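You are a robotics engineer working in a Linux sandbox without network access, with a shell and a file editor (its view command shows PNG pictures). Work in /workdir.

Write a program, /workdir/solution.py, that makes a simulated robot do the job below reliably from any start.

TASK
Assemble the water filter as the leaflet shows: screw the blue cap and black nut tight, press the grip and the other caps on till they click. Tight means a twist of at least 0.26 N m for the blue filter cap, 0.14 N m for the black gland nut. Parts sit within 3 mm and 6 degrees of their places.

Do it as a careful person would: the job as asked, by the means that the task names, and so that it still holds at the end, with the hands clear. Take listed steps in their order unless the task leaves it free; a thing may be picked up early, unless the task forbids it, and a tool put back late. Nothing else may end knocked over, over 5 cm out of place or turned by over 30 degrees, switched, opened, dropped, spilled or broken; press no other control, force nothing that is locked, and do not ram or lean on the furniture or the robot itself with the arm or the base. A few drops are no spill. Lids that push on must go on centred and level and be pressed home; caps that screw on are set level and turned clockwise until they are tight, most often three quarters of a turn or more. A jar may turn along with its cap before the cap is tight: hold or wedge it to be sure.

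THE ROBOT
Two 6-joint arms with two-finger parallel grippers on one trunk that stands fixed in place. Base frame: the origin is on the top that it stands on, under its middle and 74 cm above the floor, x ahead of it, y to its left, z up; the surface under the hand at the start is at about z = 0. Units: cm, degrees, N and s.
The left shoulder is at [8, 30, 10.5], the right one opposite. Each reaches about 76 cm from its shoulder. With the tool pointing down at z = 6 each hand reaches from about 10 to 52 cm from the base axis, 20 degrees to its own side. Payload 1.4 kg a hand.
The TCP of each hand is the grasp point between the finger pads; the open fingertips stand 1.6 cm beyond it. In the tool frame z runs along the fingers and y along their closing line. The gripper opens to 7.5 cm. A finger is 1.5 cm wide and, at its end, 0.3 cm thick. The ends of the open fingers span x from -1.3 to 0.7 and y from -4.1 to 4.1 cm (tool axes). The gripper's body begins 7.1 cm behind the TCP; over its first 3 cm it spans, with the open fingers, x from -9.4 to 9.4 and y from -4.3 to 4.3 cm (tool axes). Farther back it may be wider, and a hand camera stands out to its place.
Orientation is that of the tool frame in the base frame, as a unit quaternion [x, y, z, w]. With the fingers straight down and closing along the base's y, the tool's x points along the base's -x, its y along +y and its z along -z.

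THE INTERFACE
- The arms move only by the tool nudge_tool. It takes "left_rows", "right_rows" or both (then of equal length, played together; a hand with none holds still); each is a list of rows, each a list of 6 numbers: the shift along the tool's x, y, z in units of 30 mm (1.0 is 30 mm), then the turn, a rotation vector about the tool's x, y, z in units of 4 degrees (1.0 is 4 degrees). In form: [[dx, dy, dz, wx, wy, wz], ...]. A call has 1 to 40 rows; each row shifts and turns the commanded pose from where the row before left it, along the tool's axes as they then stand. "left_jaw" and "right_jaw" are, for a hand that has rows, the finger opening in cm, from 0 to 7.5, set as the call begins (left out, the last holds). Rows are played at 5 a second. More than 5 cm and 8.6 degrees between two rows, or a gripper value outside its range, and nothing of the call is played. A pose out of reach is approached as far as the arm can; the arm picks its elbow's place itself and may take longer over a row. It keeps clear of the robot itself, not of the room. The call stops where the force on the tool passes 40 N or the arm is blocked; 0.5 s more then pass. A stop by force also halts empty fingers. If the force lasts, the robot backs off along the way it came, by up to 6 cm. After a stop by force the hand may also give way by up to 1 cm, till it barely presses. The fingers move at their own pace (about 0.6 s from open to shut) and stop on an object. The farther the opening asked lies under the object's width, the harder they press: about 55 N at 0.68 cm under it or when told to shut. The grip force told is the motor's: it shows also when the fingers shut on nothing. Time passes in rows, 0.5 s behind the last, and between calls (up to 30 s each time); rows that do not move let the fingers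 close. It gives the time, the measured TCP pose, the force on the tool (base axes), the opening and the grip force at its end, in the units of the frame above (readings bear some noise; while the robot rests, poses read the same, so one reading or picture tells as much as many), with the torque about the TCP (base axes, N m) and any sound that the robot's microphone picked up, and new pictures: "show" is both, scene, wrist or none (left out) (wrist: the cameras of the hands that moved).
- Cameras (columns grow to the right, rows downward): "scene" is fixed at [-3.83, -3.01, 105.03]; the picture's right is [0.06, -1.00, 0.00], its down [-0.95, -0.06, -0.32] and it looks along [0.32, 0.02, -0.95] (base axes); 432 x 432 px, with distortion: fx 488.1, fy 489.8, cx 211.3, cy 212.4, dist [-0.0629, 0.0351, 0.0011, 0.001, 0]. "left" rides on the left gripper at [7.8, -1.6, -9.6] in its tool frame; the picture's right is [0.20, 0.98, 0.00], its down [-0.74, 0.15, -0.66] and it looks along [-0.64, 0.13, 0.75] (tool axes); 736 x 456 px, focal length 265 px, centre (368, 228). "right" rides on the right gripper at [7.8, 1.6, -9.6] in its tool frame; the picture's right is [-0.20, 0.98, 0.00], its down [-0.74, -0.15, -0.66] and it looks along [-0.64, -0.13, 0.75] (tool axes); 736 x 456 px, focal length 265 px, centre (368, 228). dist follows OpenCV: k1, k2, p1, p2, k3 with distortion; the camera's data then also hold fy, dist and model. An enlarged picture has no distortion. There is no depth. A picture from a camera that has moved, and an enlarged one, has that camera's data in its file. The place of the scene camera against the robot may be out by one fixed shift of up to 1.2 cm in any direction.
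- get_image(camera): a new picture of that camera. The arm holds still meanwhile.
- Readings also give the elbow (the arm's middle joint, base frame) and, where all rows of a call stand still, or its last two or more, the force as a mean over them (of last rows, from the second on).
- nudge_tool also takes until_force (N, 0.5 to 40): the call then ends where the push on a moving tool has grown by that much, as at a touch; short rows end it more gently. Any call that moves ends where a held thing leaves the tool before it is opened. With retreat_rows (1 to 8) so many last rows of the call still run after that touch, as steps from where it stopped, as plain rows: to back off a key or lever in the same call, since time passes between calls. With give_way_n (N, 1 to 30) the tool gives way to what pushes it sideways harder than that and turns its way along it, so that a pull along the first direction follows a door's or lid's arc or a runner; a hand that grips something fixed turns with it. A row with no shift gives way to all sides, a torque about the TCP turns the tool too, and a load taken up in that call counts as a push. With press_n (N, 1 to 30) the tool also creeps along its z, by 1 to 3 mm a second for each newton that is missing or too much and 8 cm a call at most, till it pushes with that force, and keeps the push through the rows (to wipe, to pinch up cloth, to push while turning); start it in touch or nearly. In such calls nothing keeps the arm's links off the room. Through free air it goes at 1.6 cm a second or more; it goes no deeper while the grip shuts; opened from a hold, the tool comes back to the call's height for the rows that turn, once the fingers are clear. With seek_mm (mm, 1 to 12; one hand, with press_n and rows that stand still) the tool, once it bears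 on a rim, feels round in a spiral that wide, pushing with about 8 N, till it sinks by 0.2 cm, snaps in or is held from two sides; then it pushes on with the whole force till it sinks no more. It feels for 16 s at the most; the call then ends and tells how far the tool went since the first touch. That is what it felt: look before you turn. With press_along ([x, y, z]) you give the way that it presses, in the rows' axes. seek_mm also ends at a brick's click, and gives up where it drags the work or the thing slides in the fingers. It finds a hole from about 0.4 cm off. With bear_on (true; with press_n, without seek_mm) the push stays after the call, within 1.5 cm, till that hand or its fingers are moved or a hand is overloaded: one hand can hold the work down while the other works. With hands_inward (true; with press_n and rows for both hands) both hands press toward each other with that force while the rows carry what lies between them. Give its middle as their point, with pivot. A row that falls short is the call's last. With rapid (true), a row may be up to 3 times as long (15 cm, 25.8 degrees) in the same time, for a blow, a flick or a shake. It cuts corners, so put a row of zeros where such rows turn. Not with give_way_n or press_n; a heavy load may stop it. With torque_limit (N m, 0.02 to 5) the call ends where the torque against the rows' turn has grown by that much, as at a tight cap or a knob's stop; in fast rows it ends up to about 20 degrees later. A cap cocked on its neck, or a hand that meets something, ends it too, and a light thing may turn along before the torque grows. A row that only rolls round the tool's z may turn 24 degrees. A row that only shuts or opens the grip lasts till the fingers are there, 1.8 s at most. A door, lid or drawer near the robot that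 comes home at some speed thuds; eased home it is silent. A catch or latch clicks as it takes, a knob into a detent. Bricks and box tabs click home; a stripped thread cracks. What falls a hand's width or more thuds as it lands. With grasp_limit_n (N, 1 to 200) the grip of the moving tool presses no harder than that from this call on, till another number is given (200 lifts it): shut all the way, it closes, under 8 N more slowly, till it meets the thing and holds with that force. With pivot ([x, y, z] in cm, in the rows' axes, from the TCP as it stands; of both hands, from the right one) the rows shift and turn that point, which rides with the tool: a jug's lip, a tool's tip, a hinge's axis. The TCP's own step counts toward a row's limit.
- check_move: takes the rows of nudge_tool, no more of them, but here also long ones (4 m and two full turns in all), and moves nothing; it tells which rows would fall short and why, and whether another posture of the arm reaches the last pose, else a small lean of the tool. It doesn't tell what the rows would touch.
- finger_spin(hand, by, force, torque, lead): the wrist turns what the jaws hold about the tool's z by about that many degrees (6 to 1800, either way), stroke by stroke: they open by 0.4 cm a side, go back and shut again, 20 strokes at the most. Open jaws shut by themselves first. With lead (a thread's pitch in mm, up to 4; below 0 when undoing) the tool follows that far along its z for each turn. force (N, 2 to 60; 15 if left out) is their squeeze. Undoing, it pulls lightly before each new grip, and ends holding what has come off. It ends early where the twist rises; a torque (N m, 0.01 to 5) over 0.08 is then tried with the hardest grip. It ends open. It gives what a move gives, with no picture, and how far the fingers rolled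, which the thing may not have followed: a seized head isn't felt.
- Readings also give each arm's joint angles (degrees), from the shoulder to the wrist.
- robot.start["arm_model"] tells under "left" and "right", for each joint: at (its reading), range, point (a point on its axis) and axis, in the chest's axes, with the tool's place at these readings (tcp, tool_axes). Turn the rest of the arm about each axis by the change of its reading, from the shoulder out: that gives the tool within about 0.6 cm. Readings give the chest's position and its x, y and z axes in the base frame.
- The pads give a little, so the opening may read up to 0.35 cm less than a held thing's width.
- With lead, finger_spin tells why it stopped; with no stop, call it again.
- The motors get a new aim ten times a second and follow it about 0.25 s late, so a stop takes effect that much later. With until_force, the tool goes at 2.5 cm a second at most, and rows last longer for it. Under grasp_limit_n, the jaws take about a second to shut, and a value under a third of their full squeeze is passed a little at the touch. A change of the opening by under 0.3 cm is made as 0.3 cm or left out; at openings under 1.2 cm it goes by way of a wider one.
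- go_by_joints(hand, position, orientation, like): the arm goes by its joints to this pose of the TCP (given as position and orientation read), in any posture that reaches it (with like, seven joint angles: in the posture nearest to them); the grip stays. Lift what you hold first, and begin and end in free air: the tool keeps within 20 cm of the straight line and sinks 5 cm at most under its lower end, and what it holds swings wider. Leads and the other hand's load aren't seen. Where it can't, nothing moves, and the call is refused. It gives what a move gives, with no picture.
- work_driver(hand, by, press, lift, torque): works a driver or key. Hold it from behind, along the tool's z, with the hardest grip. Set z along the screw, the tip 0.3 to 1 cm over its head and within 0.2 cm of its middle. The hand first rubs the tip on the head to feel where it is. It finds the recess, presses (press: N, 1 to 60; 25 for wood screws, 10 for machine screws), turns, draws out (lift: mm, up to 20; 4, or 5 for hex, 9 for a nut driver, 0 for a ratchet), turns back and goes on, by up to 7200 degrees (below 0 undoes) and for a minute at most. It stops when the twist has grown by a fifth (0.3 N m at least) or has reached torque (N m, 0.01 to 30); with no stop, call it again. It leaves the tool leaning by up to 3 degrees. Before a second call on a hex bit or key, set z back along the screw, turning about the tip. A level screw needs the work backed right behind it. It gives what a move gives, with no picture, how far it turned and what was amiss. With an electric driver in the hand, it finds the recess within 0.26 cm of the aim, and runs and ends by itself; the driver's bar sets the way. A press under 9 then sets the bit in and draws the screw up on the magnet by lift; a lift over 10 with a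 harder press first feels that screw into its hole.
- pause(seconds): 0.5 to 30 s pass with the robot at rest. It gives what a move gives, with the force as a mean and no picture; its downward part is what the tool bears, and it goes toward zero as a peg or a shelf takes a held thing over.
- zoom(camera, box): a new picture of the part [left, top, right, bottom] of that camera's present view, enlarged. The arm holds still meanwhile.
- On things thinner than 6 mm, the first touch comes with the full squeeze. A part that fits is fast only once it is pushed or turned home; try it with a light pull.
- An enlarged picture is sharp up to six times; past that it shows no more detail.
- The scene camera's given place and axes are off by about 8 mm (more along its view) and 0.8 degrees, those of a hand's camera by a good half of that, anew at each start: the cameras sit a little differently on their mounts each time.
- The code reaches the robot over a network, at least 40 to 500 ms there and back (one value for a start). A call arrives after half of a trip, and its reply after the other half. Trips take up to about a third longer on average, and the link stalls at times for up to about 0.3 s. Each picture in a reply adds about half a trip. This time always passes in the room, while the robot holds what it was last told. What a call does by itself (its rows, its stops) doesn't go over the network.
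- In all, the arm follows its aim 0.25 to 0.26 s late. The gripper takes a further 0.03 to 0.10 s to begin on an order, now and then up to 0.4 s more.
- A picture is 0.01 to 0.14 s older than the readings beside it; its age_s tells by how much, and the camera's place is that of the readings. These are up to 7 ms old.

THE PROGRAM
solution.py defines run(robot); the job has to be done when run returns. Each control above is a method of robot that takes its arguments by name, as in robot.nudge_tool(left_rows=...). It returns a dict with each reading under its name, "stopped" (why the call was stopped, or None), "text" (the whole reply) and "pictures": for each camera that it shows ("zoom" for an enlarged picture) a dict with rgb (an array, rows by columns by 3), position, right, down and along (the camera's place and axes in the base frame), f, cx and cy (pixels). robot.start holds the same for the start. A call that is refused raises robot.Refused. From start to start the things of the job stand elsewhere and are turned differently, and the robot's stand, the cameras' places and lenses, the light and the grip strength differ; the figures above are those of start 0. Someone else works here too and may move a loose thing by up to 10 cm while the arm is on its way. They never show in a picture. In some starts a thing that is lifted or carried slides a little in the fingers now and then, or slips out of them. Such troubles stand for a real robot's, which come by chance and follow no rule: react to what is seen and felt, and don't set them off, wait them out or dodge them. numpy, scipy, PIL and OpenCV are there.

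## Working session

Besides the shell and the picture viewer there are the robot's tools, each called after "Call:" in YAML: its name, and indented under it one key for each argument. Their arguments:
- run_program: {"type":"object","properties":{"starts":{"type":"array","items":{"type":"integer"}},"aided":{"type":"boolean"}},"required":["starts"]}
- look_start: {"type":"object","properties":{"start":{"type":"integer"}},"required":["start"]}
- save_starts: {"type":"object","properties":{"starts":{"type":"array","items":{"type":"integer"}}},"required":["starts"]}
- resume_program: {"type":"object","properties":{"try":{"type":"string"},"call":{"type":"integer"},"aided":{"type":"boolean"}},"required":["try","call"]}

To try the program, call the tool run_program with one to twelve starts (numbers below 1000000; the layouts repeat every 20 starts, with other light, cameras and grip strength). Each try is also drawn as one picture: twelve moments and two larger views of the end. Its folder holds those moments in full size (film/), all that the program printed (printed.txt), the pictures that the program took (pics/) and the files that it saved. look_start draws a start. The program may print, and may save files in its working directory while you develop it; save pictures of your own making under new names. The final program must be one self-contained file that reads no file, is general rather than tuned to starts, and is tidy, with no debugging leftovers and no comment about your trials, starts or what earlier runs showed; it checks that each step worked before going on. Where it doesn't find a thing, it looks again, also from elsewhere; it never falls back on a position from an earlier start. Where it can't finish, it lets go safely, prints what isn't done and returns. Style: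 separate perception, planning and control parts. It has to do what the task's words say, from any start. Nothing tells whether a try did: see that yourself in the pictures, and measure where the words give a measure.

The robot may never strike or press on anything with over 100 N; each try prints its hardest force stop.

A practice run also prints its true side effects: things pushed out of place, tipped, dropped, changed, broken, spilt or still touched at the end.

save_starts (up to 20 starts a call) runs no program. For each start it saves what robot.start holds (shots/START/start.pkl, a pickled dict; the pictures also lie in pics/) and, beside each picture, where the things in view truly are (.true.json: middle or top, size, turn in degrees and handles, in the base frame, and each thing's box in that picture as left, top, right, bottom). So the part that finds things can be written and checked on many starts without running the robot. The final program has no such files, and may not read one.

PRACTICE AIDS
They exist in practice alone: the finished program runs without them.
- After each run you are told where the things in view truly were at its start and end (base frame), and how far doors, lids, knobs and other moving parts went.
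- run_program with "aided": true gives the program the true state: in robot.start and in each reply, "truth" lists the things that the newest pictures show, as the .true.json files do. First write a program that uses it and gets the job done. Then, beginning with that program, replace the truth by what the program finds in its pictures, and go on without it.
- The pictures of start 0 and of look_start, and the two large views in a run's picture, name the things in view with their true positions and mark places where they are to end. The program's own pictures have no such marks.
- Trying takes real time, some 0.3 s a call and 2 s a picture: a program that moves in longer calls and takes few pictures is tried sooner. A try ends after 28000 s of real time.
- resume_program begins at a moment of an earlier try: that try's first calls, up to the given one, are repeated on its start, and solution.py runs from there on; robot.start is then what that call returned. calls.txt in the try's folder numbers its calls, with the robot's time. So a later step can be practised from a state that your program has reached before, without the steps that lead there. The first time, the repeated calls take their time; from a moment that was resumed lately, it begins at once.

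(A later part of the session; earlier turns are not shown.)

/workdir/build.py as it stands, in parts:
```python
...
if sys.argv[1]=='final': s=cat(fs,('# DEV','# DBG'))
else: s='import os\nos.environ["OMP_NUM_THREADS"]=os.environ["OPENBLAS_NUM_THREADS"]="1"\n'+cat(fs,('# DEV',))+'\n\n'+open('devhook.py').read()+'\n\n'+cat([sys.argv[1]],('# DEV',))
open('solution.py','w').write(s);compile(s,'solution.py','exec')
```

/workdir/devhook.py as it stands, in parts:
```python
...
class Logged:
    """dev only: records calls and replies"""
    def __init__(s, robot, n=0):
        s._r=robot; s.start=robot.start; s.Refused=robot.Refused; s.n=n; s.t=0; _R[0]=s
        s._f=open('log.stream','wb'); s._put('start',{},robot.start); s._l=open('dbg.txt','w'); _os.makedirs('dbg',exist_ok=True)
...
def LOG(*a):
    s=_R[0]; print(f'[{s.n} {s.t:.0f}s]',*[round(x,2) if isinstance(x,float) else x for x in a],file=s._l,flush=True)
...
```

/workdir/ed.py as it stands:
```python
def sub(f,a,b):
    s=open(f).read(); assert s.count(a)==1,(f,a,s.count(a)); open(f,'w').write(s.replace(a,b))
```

Call:
run_program:
  starts: [21,25,61,65]
  aided: true

```text
start 21: the program crashed; ended at 438 s after 271 calls; force stops 0; side effects: filter body tipped; picture: runs/019_start21/film.png
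truly, at the start (base frame, cm): cream ceramic cartridge middle [38.4, -14.5, 6.1], turned -30.0 degrees; black carbon core middle [42.8, -27.0, 6.4], turned -90.0 degrees; red gasket middle [30.8, -18.0, 2.6], turned -90.0 degrees; mesh strainer middle [23.0, 13.2, 1.9], turned 7.0 degrees; pump piston middle [42.8, 16.0, 7.1], turned -90.0 degrees; blue filter cap middle [20.8, -18.7, 3.1], turned 159.0 degrees; orange dust cap middle [46.8, -32.9, 2.5], turned 134.0 degrees; yellow inlet cap middle [28.6, 35.2, 3.6], turned 121.0 degrees; black gland nut middle [27.0, 27.8, 2.4], turned 47.0 degrees; red palm grip middle [46.2, 23.9, 2.7], turned -68.0 degrees; filter pump body middle [33.8, -1.0, 6.3], turned -90.0 degrees; water filter leaflet middle [60.6, -7.3, 13.3], turned -87.0 degrees; water filter board middle [36.8, -1.0, 1.8], turned -90.0 degrees; green hiking shorts middle [22.9, -69.3, 3.3], its own corners (two of the hem, then the upper outer ends) [[18.1, -68.3, 0.1], [18.7, -80.0, 0.1], [29.6, -81.4, 0.5], [32.2, -66.5, 0.3]], the middle of its top edge [25.0, -76.9, 0.1], 19% lying open
truly, at the end (base frame, cm): cream ceramic cartridge middle [38.4, -14.5, 6.1], turned -30.0 degrees; black carbon core middle [42.8, -27.0, 6.4], turned -90.0 degrees; red gasket middle [30.8, -18.0, 2.6], turned -90.0 degrees; mesh strainer middle [23.0, 13.2, 1.9], turned 7.0 degrees; pump piston middle [22.8, 1.0, 2.4], turned 88.0 degrees; blue filter cap middle [20.8, -18.7, 3.1], turned 159.0 degrees; orange dust cap middle [46.8, -32.9, 2.5], turned 134.0 degrees; yellow inlet cap middle [28.6, 35.2, 3.6], turned 120.0 degrees; black gland nut middle [22.9, 1.0, 2.3], turned 87.0 degrees; red palm grip middle [46.2, 23.9, 2.7], turned -68.0 degrees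; filter pump body middle [27.2, -0.8, 4.2], turned -92.0 degrees; water filter board middle [36.8, -1.0, 1.8], turned -90.0 degrees; water filter leaflet middle [60.6, -7.3, 13.3], turned -87.0 degrees
Traceback (most recent call last):
  File "solution.py", line 1722, in run
    for k in ([5,6] if START<20 else [7,8,9,10] if START<60 else [0,1,2,3,4]): SAVE(F,P[k].name); F.fit(P[k])
                                                                                                  ~~~~~^^^^^^
  File "solution.py", line 1645, in fit
    arm = self.screw(part)
  File "solution.py", line 1601, in screw
    raise Trouble(f"the fingers missed the {part.name}")
<run_path>.Trouble: the fingers missed the black nut

start 25: the program crashed; ended at 466 s after 319 calls; force stops 0; side effects: filter body tipped; picture: runs/019_start25/film.png
truly, at the start (base frame, cm): cream ceramic cartridge middle [46.4, -7.2, 6.1], turned 119.0 degrees; black carbon core middle [42.8, -42.0, 6.4], turned -90.0 degrees; red gasket middle [30.8, -33.0, 2.6], turned -90.0 degrees; mesh strainer middle [29.7, -3.4, 3.4], turned -162.0 degrees; steel valve ball middle [29.8, 0.0, 3.1], turned -90.0 degrees; pump piston middle [42.8, 1.0, 7.1], turned -90.0 degrees; blue filter cap middle [22.4, -22.2, 3.1], turned 30.0 degrees; orange dust cap middle [32.2, -57.2, 2.5], turned -136.0 degrees; yellow inlet cap middle [22.7, 1.7, 2.1], turned -17.0 degrees; black gland nut middle [46.4, 24.6, 2.4], turned -7.0 degrees; red palm grip middle [52.4, 10.4, 1.2], turned 160.0 degrees; filter pump body middle [33.8, -16.0, 6.3], turned -90.0 degrees; water filter board middle [36.8, -16.0, 1.8], turned -90.0 degrees; water filter leaflet middle [63.9, -15.8, 13.3], turned -93.0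 degrees
truly, at the end (base frame, cm): cream ceramic cartridge middle [46.4, -7.2, 6.1], turned 119.0 degrees; black carbon core middle [42.8, -42.0, 6.4], turned -90.0 degrees; red gasket middle [30.8, -33.0, 2.6], turned -90.0 degrees; mesh strainer middle [29.7, -3.4, 3.4], turned -162.0 degrees; pump piston middle [25.8, -15.4, 4.9], turned -81.0 degrees; blue filter cap middle [22.4, -22.2, 3.1], turned 30.0 degrees; orange dust cap middle [32.2, -57.2, 2.5], turned -136.0 degrees; yellow inlet cap middle [22.7, 1.7, 2.1], turned -17.0 degrees; black gland nut middle [25.4, -15.5, 5.0], turned 97.0 degrees; red palm grip middle [52.4, 10.4, 1.2], turned 160.0 degrees; filter pump body middle [30.3, -16.5, 5.0], turned -80.0 degrees; water filter board middle [36.8, -16.0, 1.8], turned -90.0 degrees; water filter leaflet middle [63.9, -15.8, 13.3], turned -93.0 degrees
Traceback (most recent call last):
  File "solution.py", line 1722, in run
    for k in ([5,6] if START<20 else [7,8,9,10] if START<60 else [0,1,2,3,4]): SAVE(F,P[k].name); F.fit(P[k])
                                                                                                  ~~~~~^^^^^^
  File "solution.py", line 1645, in fit
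    arm = self.screw(part)
  File "solution.py", line 1601, in screw
    raise Trouble(f"the fingers missed the {part.name}")
<run_path>.Trouble: the fingers missed the black nut

start 61: the program crashed; ended at 863 s after 528 calls; force stops 0; side effects: filter body is still touched; picture: runs/019_start61/film.png
truly, at the start (base frame, cm): cream ceramic cartridge middle [38.4, -14.5, 6.1], turned -30.0 degrees; black carbon core middle [42.8, -27.0, 6.4], turned -90.0 degrees; red gasket middle [30.8, -18.0, 2.6], turned -90.0 degrees; mesh strainer middle [23.0, 13.2, 1.9], turned 7.0 degrees; pump piston middle [42.8, 16.0, 7.1], turned -90.0 degrees; blue filter cap middle [20.8, -18.7, 3.1], turned 159.0 degrees; orange dust cap middle [46.8, -32.9, 2.5], turned 134.0 degrees; yellow inlet cap middle [28.6, 35.2, 3.6], turned 121.0 degrees; black gland nut middle [27.0, 27.8, 2.4], turned 47.0 degrees; red palm grip middle [46.2, 23.9, 2.7], turned -68.0 degrees; filter pump body middle [33.8, -1.0, 6.3], turned -90.0 degrees; water filter leaflet middle [60.6, -7.3, 13.3], turned -87.0 degrees; water filter board middle [36.8, -1.0, 1.8], turned -90.0 degrees; green hiking shorts middle [22.9, -69.3, 3.3], its own corners (two of the hem, then the upper outer ends) [[18.1, -68.3, 0.1], [18.7, -80.0, 0.1], [29.6, -81.4, 0.5], [32.2, -66.5, 0.3]], the middle of its top edge [25.0, -76.9, 0.1], 19% lying open
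truly, at the end (base frame, cm): cream ceramic cartridge middle [33.7, -1.3, 8.2], turned -177.0 degrees; black carbon core middle [33.7, -1.1, 9.1], turned 148.0 degrees; red gasket middle [33.7, -0.9, 11.6], turned 145.0 degrees; mesh strainer middle [23.0, 13.2, 1.9], turned 7.0 degrees; steel valve ball middle [29.8, 15.0, 3.1], turned -90.0 degrees; pump piston middle [42.8, 16.0, 7.1], turned -90.0 degrees; blue filter cap middle [33.8, -0.7, 13.4], turned 48.0 degrees; orange dust cap middle [46.8, -32.9, 2.5], turned 134.0 degrees; yellow inlet cap middle [28.6, 35.2, 3.6], turned 120.0 degrees; black gland nut middle [27.0, 27.8, 2.4], turned 47.0 degrees; red palm grip middle [46.2, 23.9, 2.7], turned -68.0 degrees; filter pump body middle [33.8, -7.1, 7.3], turned 91.0 degrees; water filter board middle [36.8, -1.0, 1.8], turned -90.0 degrees; water filter leaflet middle [60.6, -7.3, 13.3], turned -87.0 degrees
Traceback (most recent call last):
  File "solution.py", line 1722, in run
    for k in ([5,6] if START<20 else [7,8,9,10] if START<60 else [0,1,2,3,4]): SAVE(F,P[k].name); F.fit(P[k])
                                                                                                  ~~~~~^^^^^^
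  File "solution.py", line 1645, in fit
    arm = self.screw(part)
  File "solution.py", line 1601, in screw
    raise Trouble(f"the fingers missed the {part.name}")
<run_path>.Trouble: the fingers missed the blue cap

start 65: the program did not end by itself; ended at 10123 s after 9987 calls; force stops 0; side effects: filter cap is still touched; picture: runs/019_start65/film.png
truly, at the start (base frame, cm): cream ceramic cartridge middle [46.4, -7.2, 6.1], turned 119.0 degrees; black carbon core middle [42.8, -42.0, 6.4], turned -90.0 degrees; red gasket middle [30.8, -33.0, 2.6], turned -90.0 degrees; mesh strainer middle [29.7, -3.4, 3.4], turned -162.0 degrees; pump piston middle [42.8, 1.0, 7.1], turned -90.0 degrees; blue filter cap middle [22.4, -22.2, 3.1], turned 30.0 degrees; orange dust cap middle [32.2, -57.2, 2.5], turned -136.0 degrees; yellow inlet cap middle [22.7, 1.7, 2.1], turned -17.0 degrees; black gland nut middle [46.4, 24.6, 2.4], turned -7.0 degrees; red palm grip middle [52.4, 10.4, 1.2], turned 160.0 degrees; filter pump body middle [33.8, -16.0, 6.3], turned -90.0 degrees; water filter board middle [36.8, -16.0, 1.8], turned -90.0 degrees; water filter leaflet middle [63.9, -15.8, 13.3], turned -93.0 degrees
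truly, at the end (base frame, cm): cream ceramic cartridge middle [33.4, -21.8, 7.9], turned 108.0 degrees; black carbon core middle [33.4, -21.8, 8.8], turned -79.0 degrees; red gasket middle [33.4, -21.9, 11.3], turned -10.0 degrees; mesh strainer middle [29.7, -3.5, 3.4], turned -163.0 degrees; pump piston middle [42.8, 0.8, 7.1], turned -91.0 degrees; blue filter cap middle [33.4, -21.7, 13.1], turned 16.0 degrees; yellow inlet cap middle [22.7, 1.7, 2.1], turned -17.0 degrees; black gland nut middle [46.8, 24.3, 2.4], turned -7.0 degrees; filter pump body middle [33.5, -16.1, 6.3], turned -91.0 degrees; water filter board middle [36.6, -16.2, 1.8], turned -91.0 degrees; water filter leaflet middle [63.9, -15.8, 13.3], turned -93.0 degrees
```

```bash
cd /workdir; for s in 21 25; do echo == $s; sed -n '/SAVE screw/,$p' runs/019_start$s/dbg.txt | grep -v -e locate -e square -e settle | cut -c1-200 | head -48; done
```

```text
== 21
[101 141s] SAVE screw
[101 141s] strokes left 5.0 190.0
[109 165s]    turn 190.0 189.03 0.08 [ 3.3 -4.7  5.8] None
[110 166s] stroke 189.03 189.03 False 3.78 [ 0.09  1.92 10.5 ]
[115 185s]    turn 190.0 189.1 0.07 [ 3.1 -4.4  2.5] None
[116 186s] stroke 188.75 377.79 False 3.78 [ 0.15  1.81 10.41]
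[122 205s]    turn 190.0 189.48 0.05 [ 3.4 -4.   5.7] None
[123 206s] stroke 189.33 567.11 False 3.78 [ 0.3   1.95 10.47]
[128 226s]    turn 190.0 189.49 0.03 [ 3.2 -4.5  7.2] None
[129 227s] stroke 189.5 756.61 False 3.78 [ 0.34  1.99 10.37]
[134 246s]    turn 190.0 189.34 0.02 [ 1.1 -2.2  1.5] None
[135 247s] stroke 189.13 945.74 False 3.78 [ 0.28  1.94 10.06]
[141 265s]   ! nudge_tool {'stopped': 'stopped in row 30 (left hand): the torque grew by the amount asked; the commanded pose is now the measured one', 'stopped in row 30 (left hand)': 'the torque gre
[141 265s]    turn 140.66 140.66 -0.05 [-3.4  3.9 -0.5] stopped in row 30 (left hand): the torque grew by the amount asked; the commanded pose is now the measured one
[142 266s]   ! nudge_tool {'stopped': 'stopped in row 3 (left hand): the torque grew by the amount asked; the commanded pose is now the measured one', 'stopped in row 3 (left hand)': 'the torque grew 
[142 266s]    turn 144.27 144.27 -0.19 [-2.6  5.4  0.3] stopped in row 3 (left hand): the torque grew by the amount asked; the commanded pose is now the measured one
[143 268s]   ! nudge_tool {'stopped': 'stopped in row 3 (left hand): the torque grew by the amount asked; the commanded pose is now the measured one', 'stopped in row 3 (left hand)': 'the torque grew 
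[143 268s]    turn 147.45 147.45 -0.13 [ 3.3 -4.3  3.5] stopped in row 3 (left hand): the torque grew by the amount asked; the commanded pose is now the measured one
[144 269s]   ! nudge_tool {'stopped': 'stopped in row 3 (left hand): the torque grew by the amount asked; the commanded pose is now the measured one', 'stopped in row 3 (left hand)': 'the torque grew 
[144 269s]    turn 149.41 149.41 0.01 [-3.5  4.8  0.2] stopped in row 3 (left hand): the torque grew by the amount asked; the commanded pose is now the measured one
[145 270s]   ! nudge_tool {'stopped': 'stopped in row 3 (left hand): the torque grew by the amount asked; the commanded pose is now the measured one', 'stopped in row 3 (left hand)': 'the torque grew 
[145 270s]    turn 150.41 149.99 0.08 [-3.9  5.4  1. ] stopped in row 3 (left hand): the torque grew by the amount asked; the commanded pose is now the measured one
[146 272s]   ! nudge_tool {'stopped': 'stopped in row 3 (left hand): the torque grew by the amount asked; the commanded pose is now the measured one', 'stopped in row 3 (left hand)': 'the torque grew 
[146 272s]    turn 151.41 150.55 0.05 [-4.2  3.4 -0.4] stopped in row 3 (left hand): the torque grew by the amount asked; the commanded pose is now the measured one
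[147 273s]   ! nudge_tool {'stopped': 'stopped in row 3 (left hand): the torque grew by the amount asked; the commanded pose is now the measured one', 'stopped in row 3 (left hand)': 'the torque grew 
[147 273s]    turn 152.41 151.24 0.06 [-3.4  5.  -0.1] stopped in row 3 (left hand): the torque grew by the amount asked; the commanded pose is now the measured one
[148 274s]   ! nudge_tool {'stopped': 'stopped in row 3 (left hand): the torque grew by the amount asked; the commanded pose is now the measured one', 'stopped in row 3 (left hand)': 'the torque grew 
[148 274s]    turn 153.41 152.06 0.04 [-4.   4.4 -0.5] stopped in row 3 (left hand): the torque grew by the amount asked; the commanded pose is now the measured one
[149 275s]   ! nudge_tool {'stopped': 'stopped in row 3 (left hand): the torque grew by the amount asked; the commanded pose is now the measured one', 'stopped in row 3 (left hand)': 'the torque grew 
[149 275s]    turn 154.41 152.73 0.01 [-1.1  1.2 -0.4] stopped in row 3 (left hand): the torque grew by the amount asked; the commanded pose is now the measured one
[150 276s]   ! nudge_tool {'stopped': 'stopped in row 3 (left hand): the torque grew by the amount asked; the commanded pose is now the measured one', 'stopped in row 3 (left hand)': 'the torque grew 
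[150 276s]    turn 155.41 153.14 0.07 [-3.   3.9  0. ] stopped in row 3 (left hand): the torque grew by the amount asked; the commanded pose is now the measured one
[151 278s]   ! nudge_tool {'stopped': 'stopped in row 3 (left hand): the torque grew by the amount asked; the commanded pose is now the measured one', 'stopped in row 3 (left hand)': 'the torque grew 
[151 278s]    turn 156.41 153.55 0.11 [-2.5  4.2 -0.5] stopped in row 3 (left hand): the torque grew by the amount asked; the commanded pose is now the measured one
[152 279s]   ! nudge_tool {'stopped': 'stopped in row 3 (left hand): the torque grew by the amount asked; the commanded pose is now the measured one', 'stopped in row 3 (left hand)': 'the torque grew 
[152 279s]    turn 157.41 153.97 -0.02 [ 1.3 -2.9  4.3] stopped in row 3 (left hand): the torque grew by the amount asked; the commanded pose is now the measured one
[153 280s]   ! nudge_tool {'stopped': 'stopped in row 3 (left hand): the torque grew by the amount asked; the commanded pose is now the measured one', 'stopped in row 3 (left hand)': 'the torque grew 
[153 280s]    turn 158.41 154.28 0.07 [-1.4  2.6 -0.9] stopped in row 3 (left hand): the torque grew by the amount asked; the commanded pose is now the measured one
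[154 281s]   ! nudge_tool {'stopped': 'stopped in row 3 (left hand): the torque grew by the amount asked; the commanded pose is now the measured one', 'stopped in row 3 (left hand)': 'the torque grew 
[154 281s]    turn 159.41 154.47 -0.02 [-2.2  3.9 -0.4] stopped in row 3 (left hand): the torque grew by the amount asked; the commanded pose is now the measured one
[155 282s]   ! nudge_tool {'stopped': 'stopped in row 3 (left hand): the torque grew by the amount asked; the commanded pose is now the measured one', 'stopped in row 3 (left hand)': 'the torque grew 
[155 282s]    turn 160.41 155.2 0.05 [-2.1  3.  -0.9] stopped in row 3 (left hand): the torque grew by the amount asked; the commanded pose is now the measured one
[156 284s]   ! nudge_tool {'stopped': 'stopped in row 3 (left hand): the torque grew by the amount asked; the commanded pose is now the measured one', 'stopped in row 3 (left hand)': 'the torque grew 
[156 284s]    turn 161.41 155.87 -0.04 [ 0.7  0.1 -0.1] stopped in row 3 (left hand): the torque grew by the amount asked; the commanded pose is now the measured one
[157 285s]   ! nudge_tool {'stopped': 'stopped in row 3 (left hand): the torque grew by the amount asked; the commanded pose is now the measured one', 'stopped in row 3 (left hand)': 'the torque grew 
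[157 285s]    turn 162.41 156.45 -0.02 [ 1.3 -2.6  2. ] stopped in row 3 (left hand): the torque grew by the amount asked; the commanded pose is now the measured one
[158 286s]   ! nudge_tool {'stopped': 'stopped in row 3 (left hand): the torque grew by the amount asked; the commanded pose is now the measured one', 'stopped in row 3 (left hand)': 'the torque grew 
[158 286s]    turn 163.41 157.11 -0.08 [0.2 1.3 0.2] stopped in row 3 (left hand): the torque grew by the amount asked; the commanded pose is now the measured one
== 25
[104 135s] SAVE screw
[104 135s] strokes right 5.0 190.0
[112 161s]    turn 190.0 189.1 0.02 [2.5 0.3 3.9] None
[113 162s] stroke 188.94 188.94 False 3.8 [ 0.07  1.85 10.36]
[119 181s]    turn 190.0 189.4 0.06 [2.9 1.9 4.2] None
[120 181s] stroke 189.4 378.34 False 3.74 [-0.12  1.93 10.69]
[125 200s]    turn 190.0 189.25 0.03 [2.7 1.1 2.3] None
[126 200s] stroke 189.24 567.58 False 3.78 [-0.04  1.84 10.26]
[131 218s]    turn 190.0 189.65 0.1 [1.3 1.1 4.7] None
[132 219s] stroke 189.56 757.14 False 3.79 [-0.14  1.97 10.2 ]
[138 238s]    turn 190.0 189.81 0.04 [2.3 2.  7.9] None
[139 239s] stroke 189.88 947.02 False 3.77 [-0.09  1.86 10.05]
[144 256s]   ! nudge_tool {'stopped': 'stopped in row 27 (right hand): the torque grew by the amount asked; the commanded pose is now the measured on', 'stopped in row 27 (right hand)': 'the torque gr
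[144 256s]    turn 124.36 124.36 -0.1 [-1.8 -0.5  0. ] stopped in row 27 (right hand): the torque grew by the amount asked; the commanded pose is now the measured one
[145 257s]   ! nudge_tool {'stopped': 'stopped in row 3 (right hand): the torque grew by the amount asked; the commanded pose is now the measured one', 'stopped in row 3 (right hand)': 'the torque gre
[145 257s]    turn 128.07 128.07 -0.13 [-2.5  0.1 -0.9] stopped in row 3 (right hand): the torque grew by the amount asked; the commanded pose is now the measured one
[146 258s]   ! nudge_tool {'stopped': 'stopped in row 3 (right hand): the torque grew by the amount asked; the commanded pose is now the measured one', 'stopped in row 3 (right hand)': 'the torque gre
[146 258s]    turn 131.33 131.33 -0.21 [-3.9 -1.6  0.9] stopped in row 3 (right hand): the torque grew by the amount asked; the commanded pose is now the measured one
[147 259s]   ! nudge_tool {'stopped': 'stopped in row 4 (right hand): the torque grew by the amount asked; the commanded pose is now the measured one', 'stopped in row 4 (right hand)': 'the torque gre
[147 259s]    turn 133.69 133.69 -0.07 [-2.5  0.3  0.4] stopped in row 4 (right hand): the torque grew by the amount asked; the commanded pose is now the measured one
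[148 260s]   ! nudge_tool {'stopped': 'stopped in row 3 (right hand): the torque grew by the amount asked; the commanded pose is now the measured one', 'stopped in row 3 (right hand)': 'the torque gre
[148 260s]    turn 134.69 134.64 -0.03 [-2.6 -0.9 -0.4] stopped in row 3 (right hand): the torque grew by the amount asked; the commanded pose is now the measured one
[149 262s]   ! nudge_tool {'stopped': 'stopped in row 3 (right hand): the torque grew by the amount asked; the commanded pose is now the measured one', 'stopped in row 3 (right hand)': 'the torque gre
[149 262s]    turn 135.81 135.81 -0.02 [-1.4 -0.5 -0.6] stopped in row 3 (right hand): the torque grew by the amount asked; the commanded pose is now the measured one
[150 263s]   ! nudge_tool {'stopped': 'stopped in row 3 (right hand): the torque grew by the amount asked; the commanded pose is now the measured one', 'stopped in row 3 (right hand)': 'the torque gre
[150 263s]    turn 136.81 136.64 0.0 [-0.4  0.1  0.8] stopped in row 3 (right hand): the torque grew by the amount asked; the commanded pose is now the measured one
[151 264s]   ! nudge_tool {'stopped': 'stopped in row 3 (right hand): the torque grew by the amount asked; the commanded pose is now the measured one', 'stopped in row 3 (right hand)': 'the torque gre
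[151 264s]    turn 137.81 137.45 0.01 [-1.  -0.5 -0.1] stopped in row 3 (right hand): the torque grew by the amount asked; the commanded pose is now the measured one
[152 265s]   ! nudge_tool {'stopped': 'stopped in row 3 (right hand): the torque grew by the amount asked; the commanded pose is now the measured one', 'stopped in row 3 (right hand)': 'the torque gre
[152 265s]    turn 138.81 138.52 -0.1 [-4.4 -1.6  0.7] stopped in row 3 (right hand): the torque grew by the amount asked; the commanded pose is now the measured one
[153 266s]   ! nudge_tool {'stopped': 'stopped in row 3 (right hand): the torque grew by the amount asked; the commanded pose is now the measured one', 'stopped in row 3 (right hand)': 'the torque gre
[153 266s]    turn 139.83 139.83 0.01 [-3.6 -1.4 -0.1] stopped in row 3 (right hand): the torque grew by the amount asked; the commanded pose is now the measured one
[154 267s]   ! nudge_tool {'stopped': 'stopped in row 3 (right hand): the torque grew by the amount asked; the commanded pose is now the measured one', 'stopped in row 3 (right hand)': 'the torque gre
[154 267s]    turn 140.88 140.88 -0.08 [-1.3  0.1  0.6] stopped in row 3 (right hand): the torque grew by the amount asked; the commanded pose is now the measured one
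[155 268s]   ! nudge_tool {'stopped': 'stopped in row 3 (right hand): the torque grew by the amount asked; the commanded pose is now the measured one', 'stopped in row 3 (right hand)': 'the torque gre
[155 268s]    turn 142.08 142.08 -0.1 [-1.4 -0.1 -0.8] stopped in row 3 (right hand): the torque grew by the amount asked; the commanded pose is now the measured one
[156 270s]   ! nudge_tool {'stopped': 'stopped in row 3 (right hand): the torque grew by the amount asked; the commanded pose is now the measured one', 'stopped in row 3 (right hand)': 'the torque gre
[156 270s]    turn 143.53 143.53 -0.01 [-1.7 -1.  -1.1] stopped in row 3 (right hand): the torque grew by the amount asked; the commanded pose is now the measured one
[157 271s]   ! nudge_tool {'stopped': 'stopped in row 3 (right hand): the torque grew by the amount asked; the commanded pose is now the measured one', 'stopped in row 3 (right hand)': 'the torque gre
[157 271s]    turn 144.53 144.15 0.01 [-3.  -1.3 -0.2] stopped in row 3 (right hand): the torque grew by the amount asked; the commanded pose is now the measured one
[158 272s]   ! nudge_tool {'stopped': 'stopped in row 3 (right hand): the torque grew by the amount asked; the commanded pose is now the measured one', 'stopped in row 3 (right hand)': 'the torque gre
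[158 272s]    turn 145.53 144.51 0.0 [-0.4 -0.4  1.8] stopped in row 3 (right hand): the torque grew by the amount asked; the commanded pose is now the measured one
[159 273s]   ! nudge_tool {'stopped': 'stopped in row 3 (right hand): the torque grew by the amount asked; the commanded pose is now the measured one', 'stopped in row 3 (right hand)': 'the torque gre
[159 273s]    turn 146.53 144.87 0.03 [-3.7 -1.5  0.9] stopped in row 3 (right hand): the torque grew by the amount asked; the commanded pose is now the measured one
[160 274s]   ! nudge_tool {'stopped': 'stopped in row 3 (right hand): the torque grew by the amount asked; the commanded pose is now the measured one', 'stopped in row 3 (right hand)': 'the torque gre
[160 274s]    turn 147.53 145.35 -0.03 [0.2 0.3 0.6] stopped in row 3 (right hand): the torque grew by the amount asked; the commanded pose is now the measured one
[161 275s]   ! nudge_tool {'stopped': 'stopped in row 3 (right hand): the torque grew by the amount asked; the commanded pose is now the measured one', 'stopped in row 3 (right hand)': 'the torque gre
[161 275s]    turn 148.53 146.17 -0.01 [-3.7 -1.3  0.6] stopped in row 3 (right hand): the torque grew by the amount asked; the commanded pose is now the measured one
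```

```bash
cd /workdir && for s in 61 65; do echo == $s; grep -e PLAN -e seated -e line_up -e lower -e entered runs/019_start$s/dbg.txt | cut -c1-120 | head -40;  sed -n '/SAVE screw/,$p' runs/019_start$s/dbg.txt | grep -v -e locate -e square -e settle -e '  !' | cut -c1-140 | head -24; done
```

```text
== 61
[13 18s] PLAN cartridge right 25.0
[32 49s] line_up [-0.06  0.1   0.1 ] [ 0.02 -0.04  0.  ]
[36 54s] line_up [-0.12  0.05 -0.03] [-0.09  0.17  0.  ]
[40 59s] line_up [ 0.12 -0.03  0.04] [ 0.08 -0.07  0.  ]
[41 63s] lower 10.3 short 0.01 None [2.4 1.7 1. ]
[43 63s] entered (array([ 0.09, -0.01,  0.04]), array([ 0.14, -0.11,  0.  ]))
[45 70s] lower 4.12 short -0.04 None [4.1 3.2 1.2]
[49 74s] seated (array([-0.  , -5.72,  3.29]), array([-0.43,  0.32,  0.  ]))
[49 74s] PLAN carbon core right 30.0
[66 104s] line_up [-0.04 -0.04  0.05] [ 0.36 -0.15  0.  ]
[67 109s] lower 11.7 short -0.09 None [3.5 2.3 3.1]
[69 109s] entered (array([-0.07, -0.06, -0.  ]), array([ 0.35,  0.02, -0.  ]))
[71 116s] lower 4.99 short -0.02 None [2.3 1.7 1.9]
[75 119s] seated (array([ 0.13, -5.63,  3.9 ]), array([-0.09, -0.02,  0.  ]))
[75 119s] PLAN gasket right 20.0
[95 158s] line_up [-0.12  0.06  0.07] [ 0.79  0.73 -0.  ]
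[99 163s] line_up [ 0.06 -0.01 -0.07] [ 0.71  0.32 -0.  ]
[103 169s] line_up [ 0.05 -0.02  0.04] [-0.18 -0.4   0.  ]
[107 175s] seated (array([ 0.02, -5.6 , 11.02]), array([ 0.51,  0.7 , -0.  ]))
[107 175s] PLAN blue cap right 20.0
[125 209s] line_up [ 0.07  0.02 -0.04] [-0.16  0.44  0.  ]
[126 215s] lower 11.6 short 0.03 None [1.7 1.1 0.9]
[128 215s] entered (array([-0.  ,  0.1 ,  0.05]), array([-0.13,  0.36,  0.  ]))
[130 221s] lower 10.63 short -0.01 None [ 0.8 -0.5  1.4]
[134 224s] seated (array([ 0.05, -5.6 , 10.67]), array([-0.48, -0.12,  0.  ]))
[134 224s] SAVE screw
[134 224s] strokes right 25.0 140.0
[142 250s]    turn 140.0 139.13 0.06 [3.1 3.  7.6] None
[143 251s] stroke 138.94 138.94 False 5.78 [ 0.04 -5.64 10.72]
[148 267s]    turn 140.0 138.83 0.12 [-1.9 -2.7  0.6] None
[149 268s] stroke 138.56 277.51 False 5.8 [ 0.   -5.71 10.52]
[155 286s]    turn 140.0 138.75 0.09 [-1.4 -2.4  0. ] None
[156 287s] stroke 138.26 415.76 False 5.78 [-0.02 -5.76 10.5 ]
[162 306s]    turn 140.0 139.06 0.1 [-3.3 -5.7  0. ] None
[163 307s] stroke 139.18 554.94 False 5.75 [ 0.22 -5.73 10.23]
[169 324s]    turn 140.0 139.08 0.06 [-0.6 -0.9  1.2] None
[170 325s] stroke 138.93 693.87 False 5.72 [ 0.05 -5.78 10.29]
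[175 342s]    turn 140.0 138.55 0.09 [-3.5 -2.2  1.7] None
[176 343s] stroke 137.98 831.85 False 5.75 [ 0.16 -5.76 10.27]
[181 360s]    turn 140.0 138.71 0.08 [-3.8 -2.4  1.6] None
[182 361s] stroke 138.44 970.29 False 5.78 [ 0.12 -5.78 10.11]
[187 377s]    turn 112.9 112.9 -0.27 [2.1 3.8 3.8] stopped in row 26 (right hand): the torque grew by the amount asked; the commanded pose i
[188 378s]    turn 115.26 115.26 -0.18 [3.4 3.2 3.6] stopped in row 3 (right hand): the torque grew by the amount asked; the commanded pose 
[189 380s]    turn 117.38 117.38 -0.24 [2.4 3.2 3. ] stopped in row 3 (right hand): the torque grew by the amount asked; the commanded pose 
[190 381s]    turn 119.72 119.72 -0.27 [4.  4.1 3. ] stopped in row 3 (right hand): the torque grew by the amount asked; the commanded pose 
[191 383s]    turn 121.17 121.17 -0.05 [2.4 1.4 1.2] stopped in row 3 (right hand): the torque grew by the amount asked; the commanded pose 
[192 384s]    turn 122.47 122.47 -0.11 [2.9 2.1 1.6] stopped in row 3 (right hand): the torque grew by the amount asked; the commanded pose 
[193 386s]    turn 123.67 123.67 -0.01 [2.4 0.9 1.1] stopped in row 3 (right hand): the torque grew by the amount asked; the commanded pose 
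[194 387s]    turn 124.67 123.98 0.08 [1.4 1.1 1.8] stopped in row 3 (right hand): the torque grew by the amount asked; the commanded pose i
== 65
[13 14s] PLAN cartridge right 25.0
[31 37s] line_up [-0.05 -0.   -0.01] [ 0.1   0.45 -0.  ]
[32 40s] lower 10.3 short 0.01 None [2.4 1.3 0.8]
[34 40s] entered (array([ 0.04, -0.05,  0.03]), array([ 0.03,  0.43, -0.  ]))
[36 45s] lower 4.13 short 0.08 None [1.8 0.4 0.4]
[40 48s] seated (array([ 0.04, -5.67,  3.29]), array([-0.5 ,  0.22,  0.  ]))
[40 48s] PLAN carbon core right 25.0
[57 70s] line_up [-0.04  0.07  0.07] [ 0.08 -0.24  0.  ]
[58 73s] lower 11.7 short -0.05 None [ 1.5 -0.1  1.3]
[60 73s] entered (array([0.02, 0.08, 0.04]), array([-0.01, -0.17,  0.  ]))
[62 79s] lower 5.03 short 0.03 None [2.5 0.2 0.8]
[66 81s] seated (array([ 0.1 , -5.56,  3.9 ]), array([ 0.2 ,  0.12, -0.  ]))
[66 81s] PLAN gasket right 15.0
[84 111s] line_up [-0.08  0.07  0.01] [-0.07  0.2   0.  ]
[88 116s] line_up [0.04 0.06 0.05] [ 0.22 -0.44  0.  ]
[91 119s] line_up [-0.06  0.04  0.11] [ 0.22 -0.21  0.  ]
[95 124s] seated (array([ 0.07, -5.64, 11.03]), array([ 0.42,  0.44, -0.  ]))
[95 124s] PLAN blue cap right 20.0
[113 153s] line_up [-0.01 -0.01  0.04] [ 0.5  2.4 -0. ]
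[117 156s] line_up [ 0.03 -0.07  0.01] [ 0.07 -0.33  0.  ]
[118 160s] lower 11.6 short -0.02 None [1.5 0.5 1.7]
[120 160s] entered (array([ 0.05, -0.05,  0.02]), array([-0.02, -0.05,  0.  ]))
[122 163s] lower 10.63 short 0.07 None [ 1.7 -1.2  6.2]
[126 165s] seated (array([-0.  , -5.59, 10.7 ]), array([ 0.54,  0.14, -0.  ]))
[126 165s] SAVE screw
[126 165s] strokes right 10.0 150.0
[134 189s]    turn 150.0 149.41 0.06 [-0.9 -0.2  1.7] None
[135 190s] stroke 149.47 149.47 False 5.77 [ 0.   -5.54 10.68]
[140 206s]    turn 150.0 149.42 0.06 [ 3.8 -1.1  4.9] None
[141 206s] stroke 149.32 298.79 False 5.73 [ 0.04 -5.47 10.58]
[146 222s]    turn 150.0 149.47 0.07 [ 0.4 -1.8  2.5] None
[147 223s] stroke 149.31 448.11 False 5.77 [ 0.07 -5.48 10.48]
[153 240s]    turn 150.0 149.12 0.07 [ 3.1 -0.1 14.6] None
[154 240s] stroke 149.01 597.12 False 5.73 [ 0.03 -5.48 10.35]
[160 256s]    turn 150.0 149.45 0.05 [1.8 2.  7.6] None
[161 257s] stroke 149.38 746.5 False 5.77 [ 0.09 -5.63 10.25]
[166 273s]    turn 150.0 149.06 0.05 [-1.3 -0.6  5. ] None
[167 274s] stroke 148.91 895.41 False 5.77 [ 0.12 -5.58 10.2 ]
[172 289s]    turn 150.0 149.39 0.09 [3.5 1.  5.2] None
[173 289s] stroke 149.12 1044.54 False 5.73 [ 0.04 -5.44  9.98]
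[178 300s]    turn 38.97 38.97 -0.13 [-2.3 -0.5 -0.1] stopped in row 10 (right hand): the torque grew by the amount asked; the commanded pos
[179 302s]    turn 41.22 41.22 -0.14 [-0.6 -0.4  1. ] stopped in row 3 (right hand): the torque grew by the amount asked; the commanded pose
[180 303s]    turn 42.85 42.85 -0.15 [0.6 1.3 1.5] stopped in row 3 (right hand): the torque grew by the amount asked; the commanded pose is
[181 304s]    turn 44.61 44.61 -0.21 [-0.2  0.3  1.2] stopped in row 3 (right hand): the torque grew by the amount asked; the commanded pose
[182 305s]    turn 46.1 46.1 -0.09 [-0.6  0.3  0.4] stopped in row 3 (right hand): the torque grew by the amount asked; the commanded pose i
[183 306s]    turn 47.1 47.08 -0.02 [-0.4  0.2  1. ] stopped in row 3 (right hand): the torque grew by the amount asked; the commanded pose 
[184 307s]    turn 48.1 47.18 0.06 [1.1 1.9 0.7] stopped in row 3 (right hand): the torque grew by the amount asked; the commanded pose is n
[185 308s]    turn 49.1 48.17 -0.05 [-1.7  0.3  0.1] stopped in row 3 (right hand): the torque grew by the amount asked; the commanded pose 
```

```bash
cd /workdir && python - <<'E'
from ed import sub
sub('devhook.py','''            s.n+=1
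''','''            s.n+=1
            if s.n>s.most or _tm.time()-s.t0>s.limit: LOG('WATCHDOG'); raise SystemExit('watchdog')
''')
sub('devhook.py','''    def __init__(s, robot, n=0):
''','''    most=1100; limit=3000
    def __init__(s, robot, n=0):
        s.t0=_tm.time()
''')
E
for s in 21 25 61; do echo == $s; sed -n '/SAVE screw/,$p' runs/019_start$s/dbg.txt | grep -e 'stroke ' -e heard | cut -c1-110 | tail -14; done; sed -n '/SAVE screw/,$p' runs/019_start21/dbg.txt | grep ' turn' | awk 'NR>6 && NR%5==0' | cut -c1-70 | head -40; du -sh runs/019_start65
```

```text
== 21
[110 166s] stroke 189.03 189.03 False 3.78 [ 0.09  1.92 10.5 ]
[116 186s] stroke 188.75 377.79 False 3.78 [ 0.15  1.81 10.41]
[123 206s] stroke 189.33 567.11 False 3.78 [ 0.3   1.95 10.47]
[129 227s] stroke 189.5 756.61 False 3.78 [ 0.34  1.99 10.37]
[135 247s] stroke 189.13 945.74 False 3.78 [ 0.28  1.94 10.06]
[185 318s] stroke 172.77 1118.51 False 3.78 [-0.02  1.78 10.04]
[266 426s] stroke 190.62 1309.14 False 0.0 [0.74 0.24 9.84]
== 25
[113 162s] stroke 188.94 188.94 False 3.8 [ 0.07  1.85 10.36]
[120 181s] stroke 189.4 378.34 False 3.74 [-0.12  1.93 10.69]
[126 200s] stroke 189.24 567.58 False 3.78 [-0.04  1.84 10.26]
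[132 219s] stroke 189.56 757.14 False 3.79 [-0.14  1.97 10.2 ]
[139 239s] stroke 189.88 947.02 False 3.77 [-0.09  1.86 10.05]
[203 322s] stroke 174.18 1121.2 False 3.77 [-0.16  1.86  9.93]
[315 456s] stroke 190.23 1311.43 False 0.0 [0.39 1.29 9.59]
== 61
[143 251s] stroke 138.94 138.94 False 5.78 [ 0.04 -5.64 10.72]
[149 268s] stroke 138.56 277.51 False 5.8 [ 0.   -5.71 10.52]
[156 287s] stroke 138.26 415.76 False 5.78 [-0.02 -5.76 10.5 ]
[163 307s] stroke 139.18 554.94 False 5.75 [ 0.22 -5.73 10.23]
[170 325s] stroke 138.93 693.87 False 5.72 [ 0.05 -5.78 10.29]
[176 343s] stroke 137.98 831.85 False 5.75 [ 0.16 -5.76 10.27]
[182 361s] stroke 138.44 970.29 False 5.78 [ 0.12 -5.78 10.11]
[210 408s] stroke 125.93 1096.22 False 5.8 [ 0.11 -5.4  10.21]
[355 605s] stroke 7.39 1103.61 False 5.72 [-1.89 -5.74 10.51]
[501 800s] stroke 9.11 1112.72 False 5.72 [-1.69 -6.05 10.14]
[517 830s] stroke 139.55 1252.27 False 5.8 [ 1.2  -5.25 10.17]
[523 852s] stroke 138.8 1391.07 False 5.6 [ 1.21 -4.95 10.44]
[145 270s]    turn 150.41 149.99 0.08 [-3.9  5.4  1. ] stopped in row 
[150 276s]    turn 155.41 153.14 0.07 [-3.   3.9  0. ] stopped in row 
[155 282s]    turn 160.41 155.2 0.05 [-2.1  3.  -0.9] stopped in row 3
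[160 288s]    turn 165.41 159.22 0.01 [-2.3  2.2 -0.2] stopped in row 
[165 294s]    turn 170.41 162.75 0.01 [-0.9  2.7  0. ] stopped in row 
[170 300s]    turn 175.41 165.73 0.01 [0.8 0.1 1.7] stopped in row 3 (
[175 306s]    turn 180.41 169.3 0.03 [ 0.5 -0.3  0.3] stopped in row 3
[180 312s]    turn 185.41 170.52 0.04 [ 0.4 -0.7  0.4] stopped in row 
[191 330s]    turn 1.0 0.53 0.02 [ 3.4 -3.8  4. ] stopped in row 3 (le
[196 336s]    turn 6.0 4.75 0.04 [-1.2  0.2  0.1] stopped in row 3 (le
[201 342s]    turn 11.0 7.27 0.01 [ 2.1 -2.4  3.5] stopped in row 3 (l
[206 348s]    turn 16.0 9.42 -0.0 [-0.3  0.8 -1.2] stopped in row 3 (l
[211 354s]    turn 21.0 11.91 0.02 [ 0.9 -0.6 -0.1] stopped in row 3 (
[216 360s]    turn 26.0 15.1 -0.09 [ 1.8 -0.5  2.6] stopped in row 3 (
[221 366s]    turn 31.0 19.66 -0.02 [ 3.2 -2.3  3.2] stopped in row 3 
[226 372s]    turn 36.0 28.59 -0.07 [0.6 0.1 1.1] stopped in row 3 (le
[231 378s]    turn 41.0 30.9 0.02 [ 3.4 -3.8  4.1] stopped in row 3 (l
[236 384s]    turn 46.0 32.97 0.03 [-0.2 -0.8  0.7] stopped in row 3 (
[241 390s]    turn 51.0 34.58 0.08 [-1.8  1.4  0. ] stopped in row 3 (
[246 396s]    turn 56.0 35.14 0.01 [-0.2  0.5 -0.3] stopped in row 3 (
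[251 402s]    turn 61.0 36.74 -0.02 [ 0.9 -1.3 -0.2] stopped in row 3 
[256 408s]    turn 66.0 40.65 -0.05 [ 0.5  0.1 -0.2] stopped in row 3 
[261 414s]    turn 71.0 45.8 -0.02 [ 3.4 -3.2  4.2] stopped in row 3 (
103M	runs/019_start65
```

View /workdir/runs/019_start21/film.png

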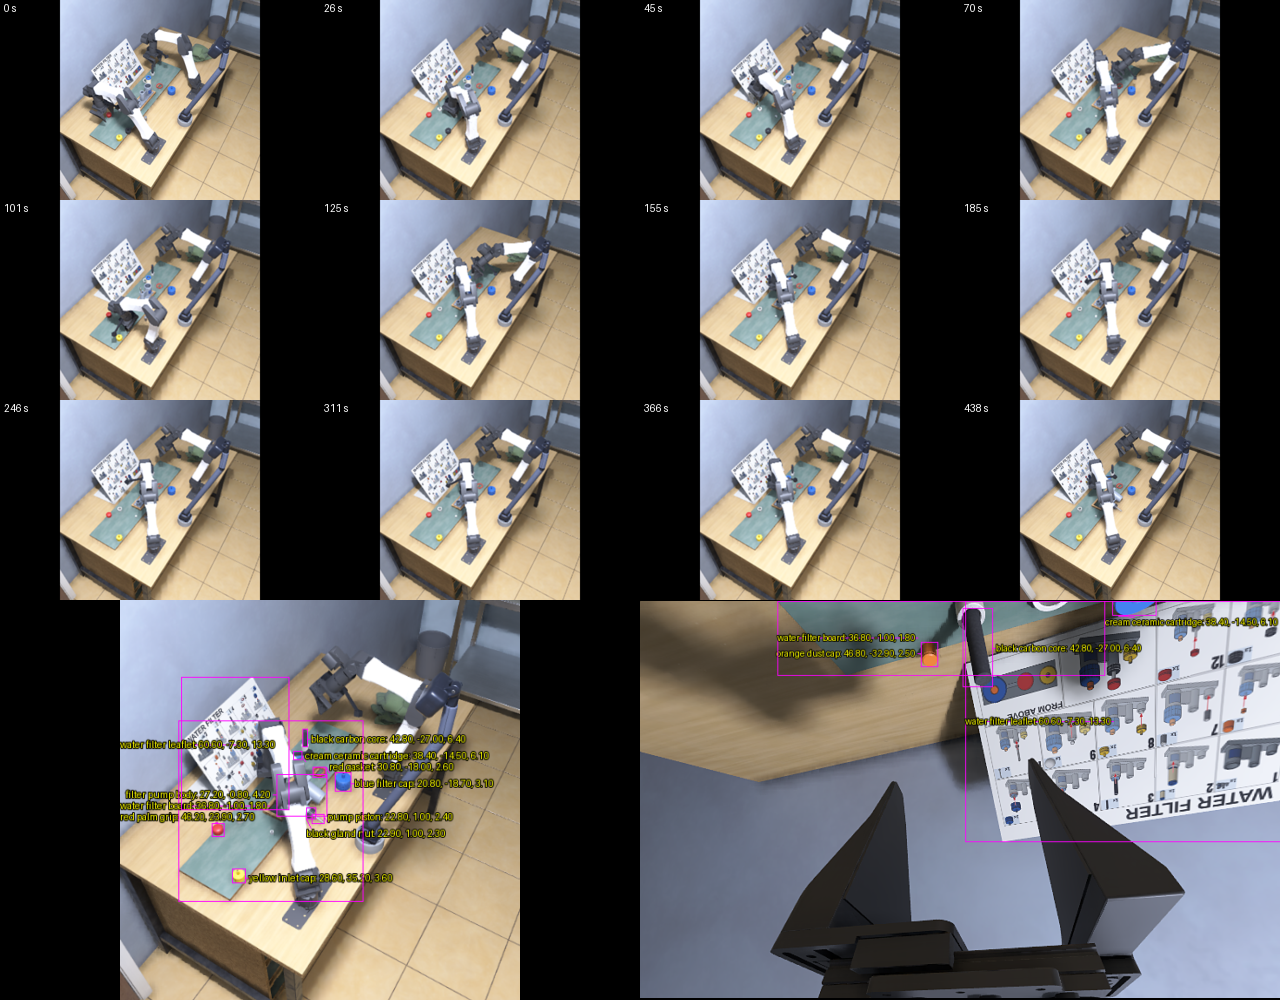

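```bash
cd /workdir && for r in 018_start1 018_start5 018_start21 018_start25 019_start21 019_start25 019_start61 019_start65; do a=$(ls -tr runs/$r/dbg/* | head -1); b=$(ls -tr runs/$r/dbg/* | tail -1); echo $r $(date -r runs/$r/solution.py +%T) $(date -r $a +%T) $(basename $b) $(date -r $b +%T) end $(date -r runs/$r/dbg.txt +%T) $(tail -1 runs/$r/dbg.txt | cut -c1-20) film $(date -r runs/$r/film.png +%T); done; ps aux --sort=-%cpu | head -5; nproc; rm -f runs/019_start65/log.stream; df -h /workdir | tail -1; head -30 runs/019_start61/calls.txt | cut -c1-100
```

```text
018_start1 16:53:13 16:53:19 0081_inspect1.jpg 16:56:40 end 16:56:40 [81 115s] seated (ar film 00:00:00
018_start5 16:53:13 16:53:19 0074_inspect1.jpg 16:56:04 end 16:56:04 [74 98s] seated (arr film 00:00:00
018_start21 16:53:13 16:53:19 0101_inspect1.jpg 16:57:14 end 16:57:14 [101 135s] strokes l film 00:00:00
018_start25 16:53:13 16:53:19 0113_compare1.jpg 16:57:53 end 16:57:59 [114 145s] lower 14. film 00:00:00
019_start21 17:04:47 17:04:53 0105_locate0.jpg 17:08:42 end 17:19:11 [270 436s] settle [- film 00:00:00
019_start25 17:04:46 17:04:52 0108_locate0.jpg 17:08:34 end 17:19:30 [318 464s] settle [ film 00:00:00
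019_start61 17:04:46 17:04:53 0138_locate0.jpg 17:10:42 end 17:41:42 [527 860s] settle [ film 00:00:00
019_start65 17:04:47 17:04:53 0130_locate0.jpg 17:09:32 end 00:51:27 [9987 10123s] tur film 00:00:00
USER       PID %CPU %MEM    VSZ   RSS TTY      STAT START   TIME COMMAND
agent     4204  8.0  0.0   5764  2944 ?        S    01:10   0:00 bash /dev/fd/3
root         1  0.3  0.3  65640 13248 ?        S<Ll Dec27   2:03 /process_api --firecracker-init --addr 0.0.0.0:2024 --max-ws-buffer-size 32768 --block-local-connections --log-vsock-port 5002 --control-vsock-port 5001 --listen-vsock-port 2024 --tcp-readiness-only --auth-required
root      4045  0.1  0.0      0     0 ?        I    01:04   0:00 [kdamond.0]
2
/dev/vda        252G  2.5G   79G   3% /
1 1.9 s nudge_tool
2 2.3 s get_image
3 2.9 s zoom
4 4.3 s get_image
5 4.9 s zoom
6 8.2 s nudge_tool
7 8.6 s get_image
8 11.8 s nudge_tool
9 12.2 s get_image
10 15.0 s nudge_tool
11 15.4 s get_image
12 18.5 s nudge_tool
13 18.9 s get_image
14 22.9 s nudge_tool
15 24.6 s nudge_tool
16 25.1 s get_image
17 26.1 s zoom
18 29.4 s nudge_tool
19 30.4 s nudge_tool
20 31.5 s nudge_tool
21 32.6 s nudge_tool
22 35.0 s nudge_tool
23 36.8 s nudge_tool
24 37.3 s zoom
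25 41.5 s nudge_tool
26 41.9 s get_image
27 45.6 s nudge_tool
28 46.0 s get_image
29 48.1 s nudge_tool
30 49.3 s nudge_tool
```

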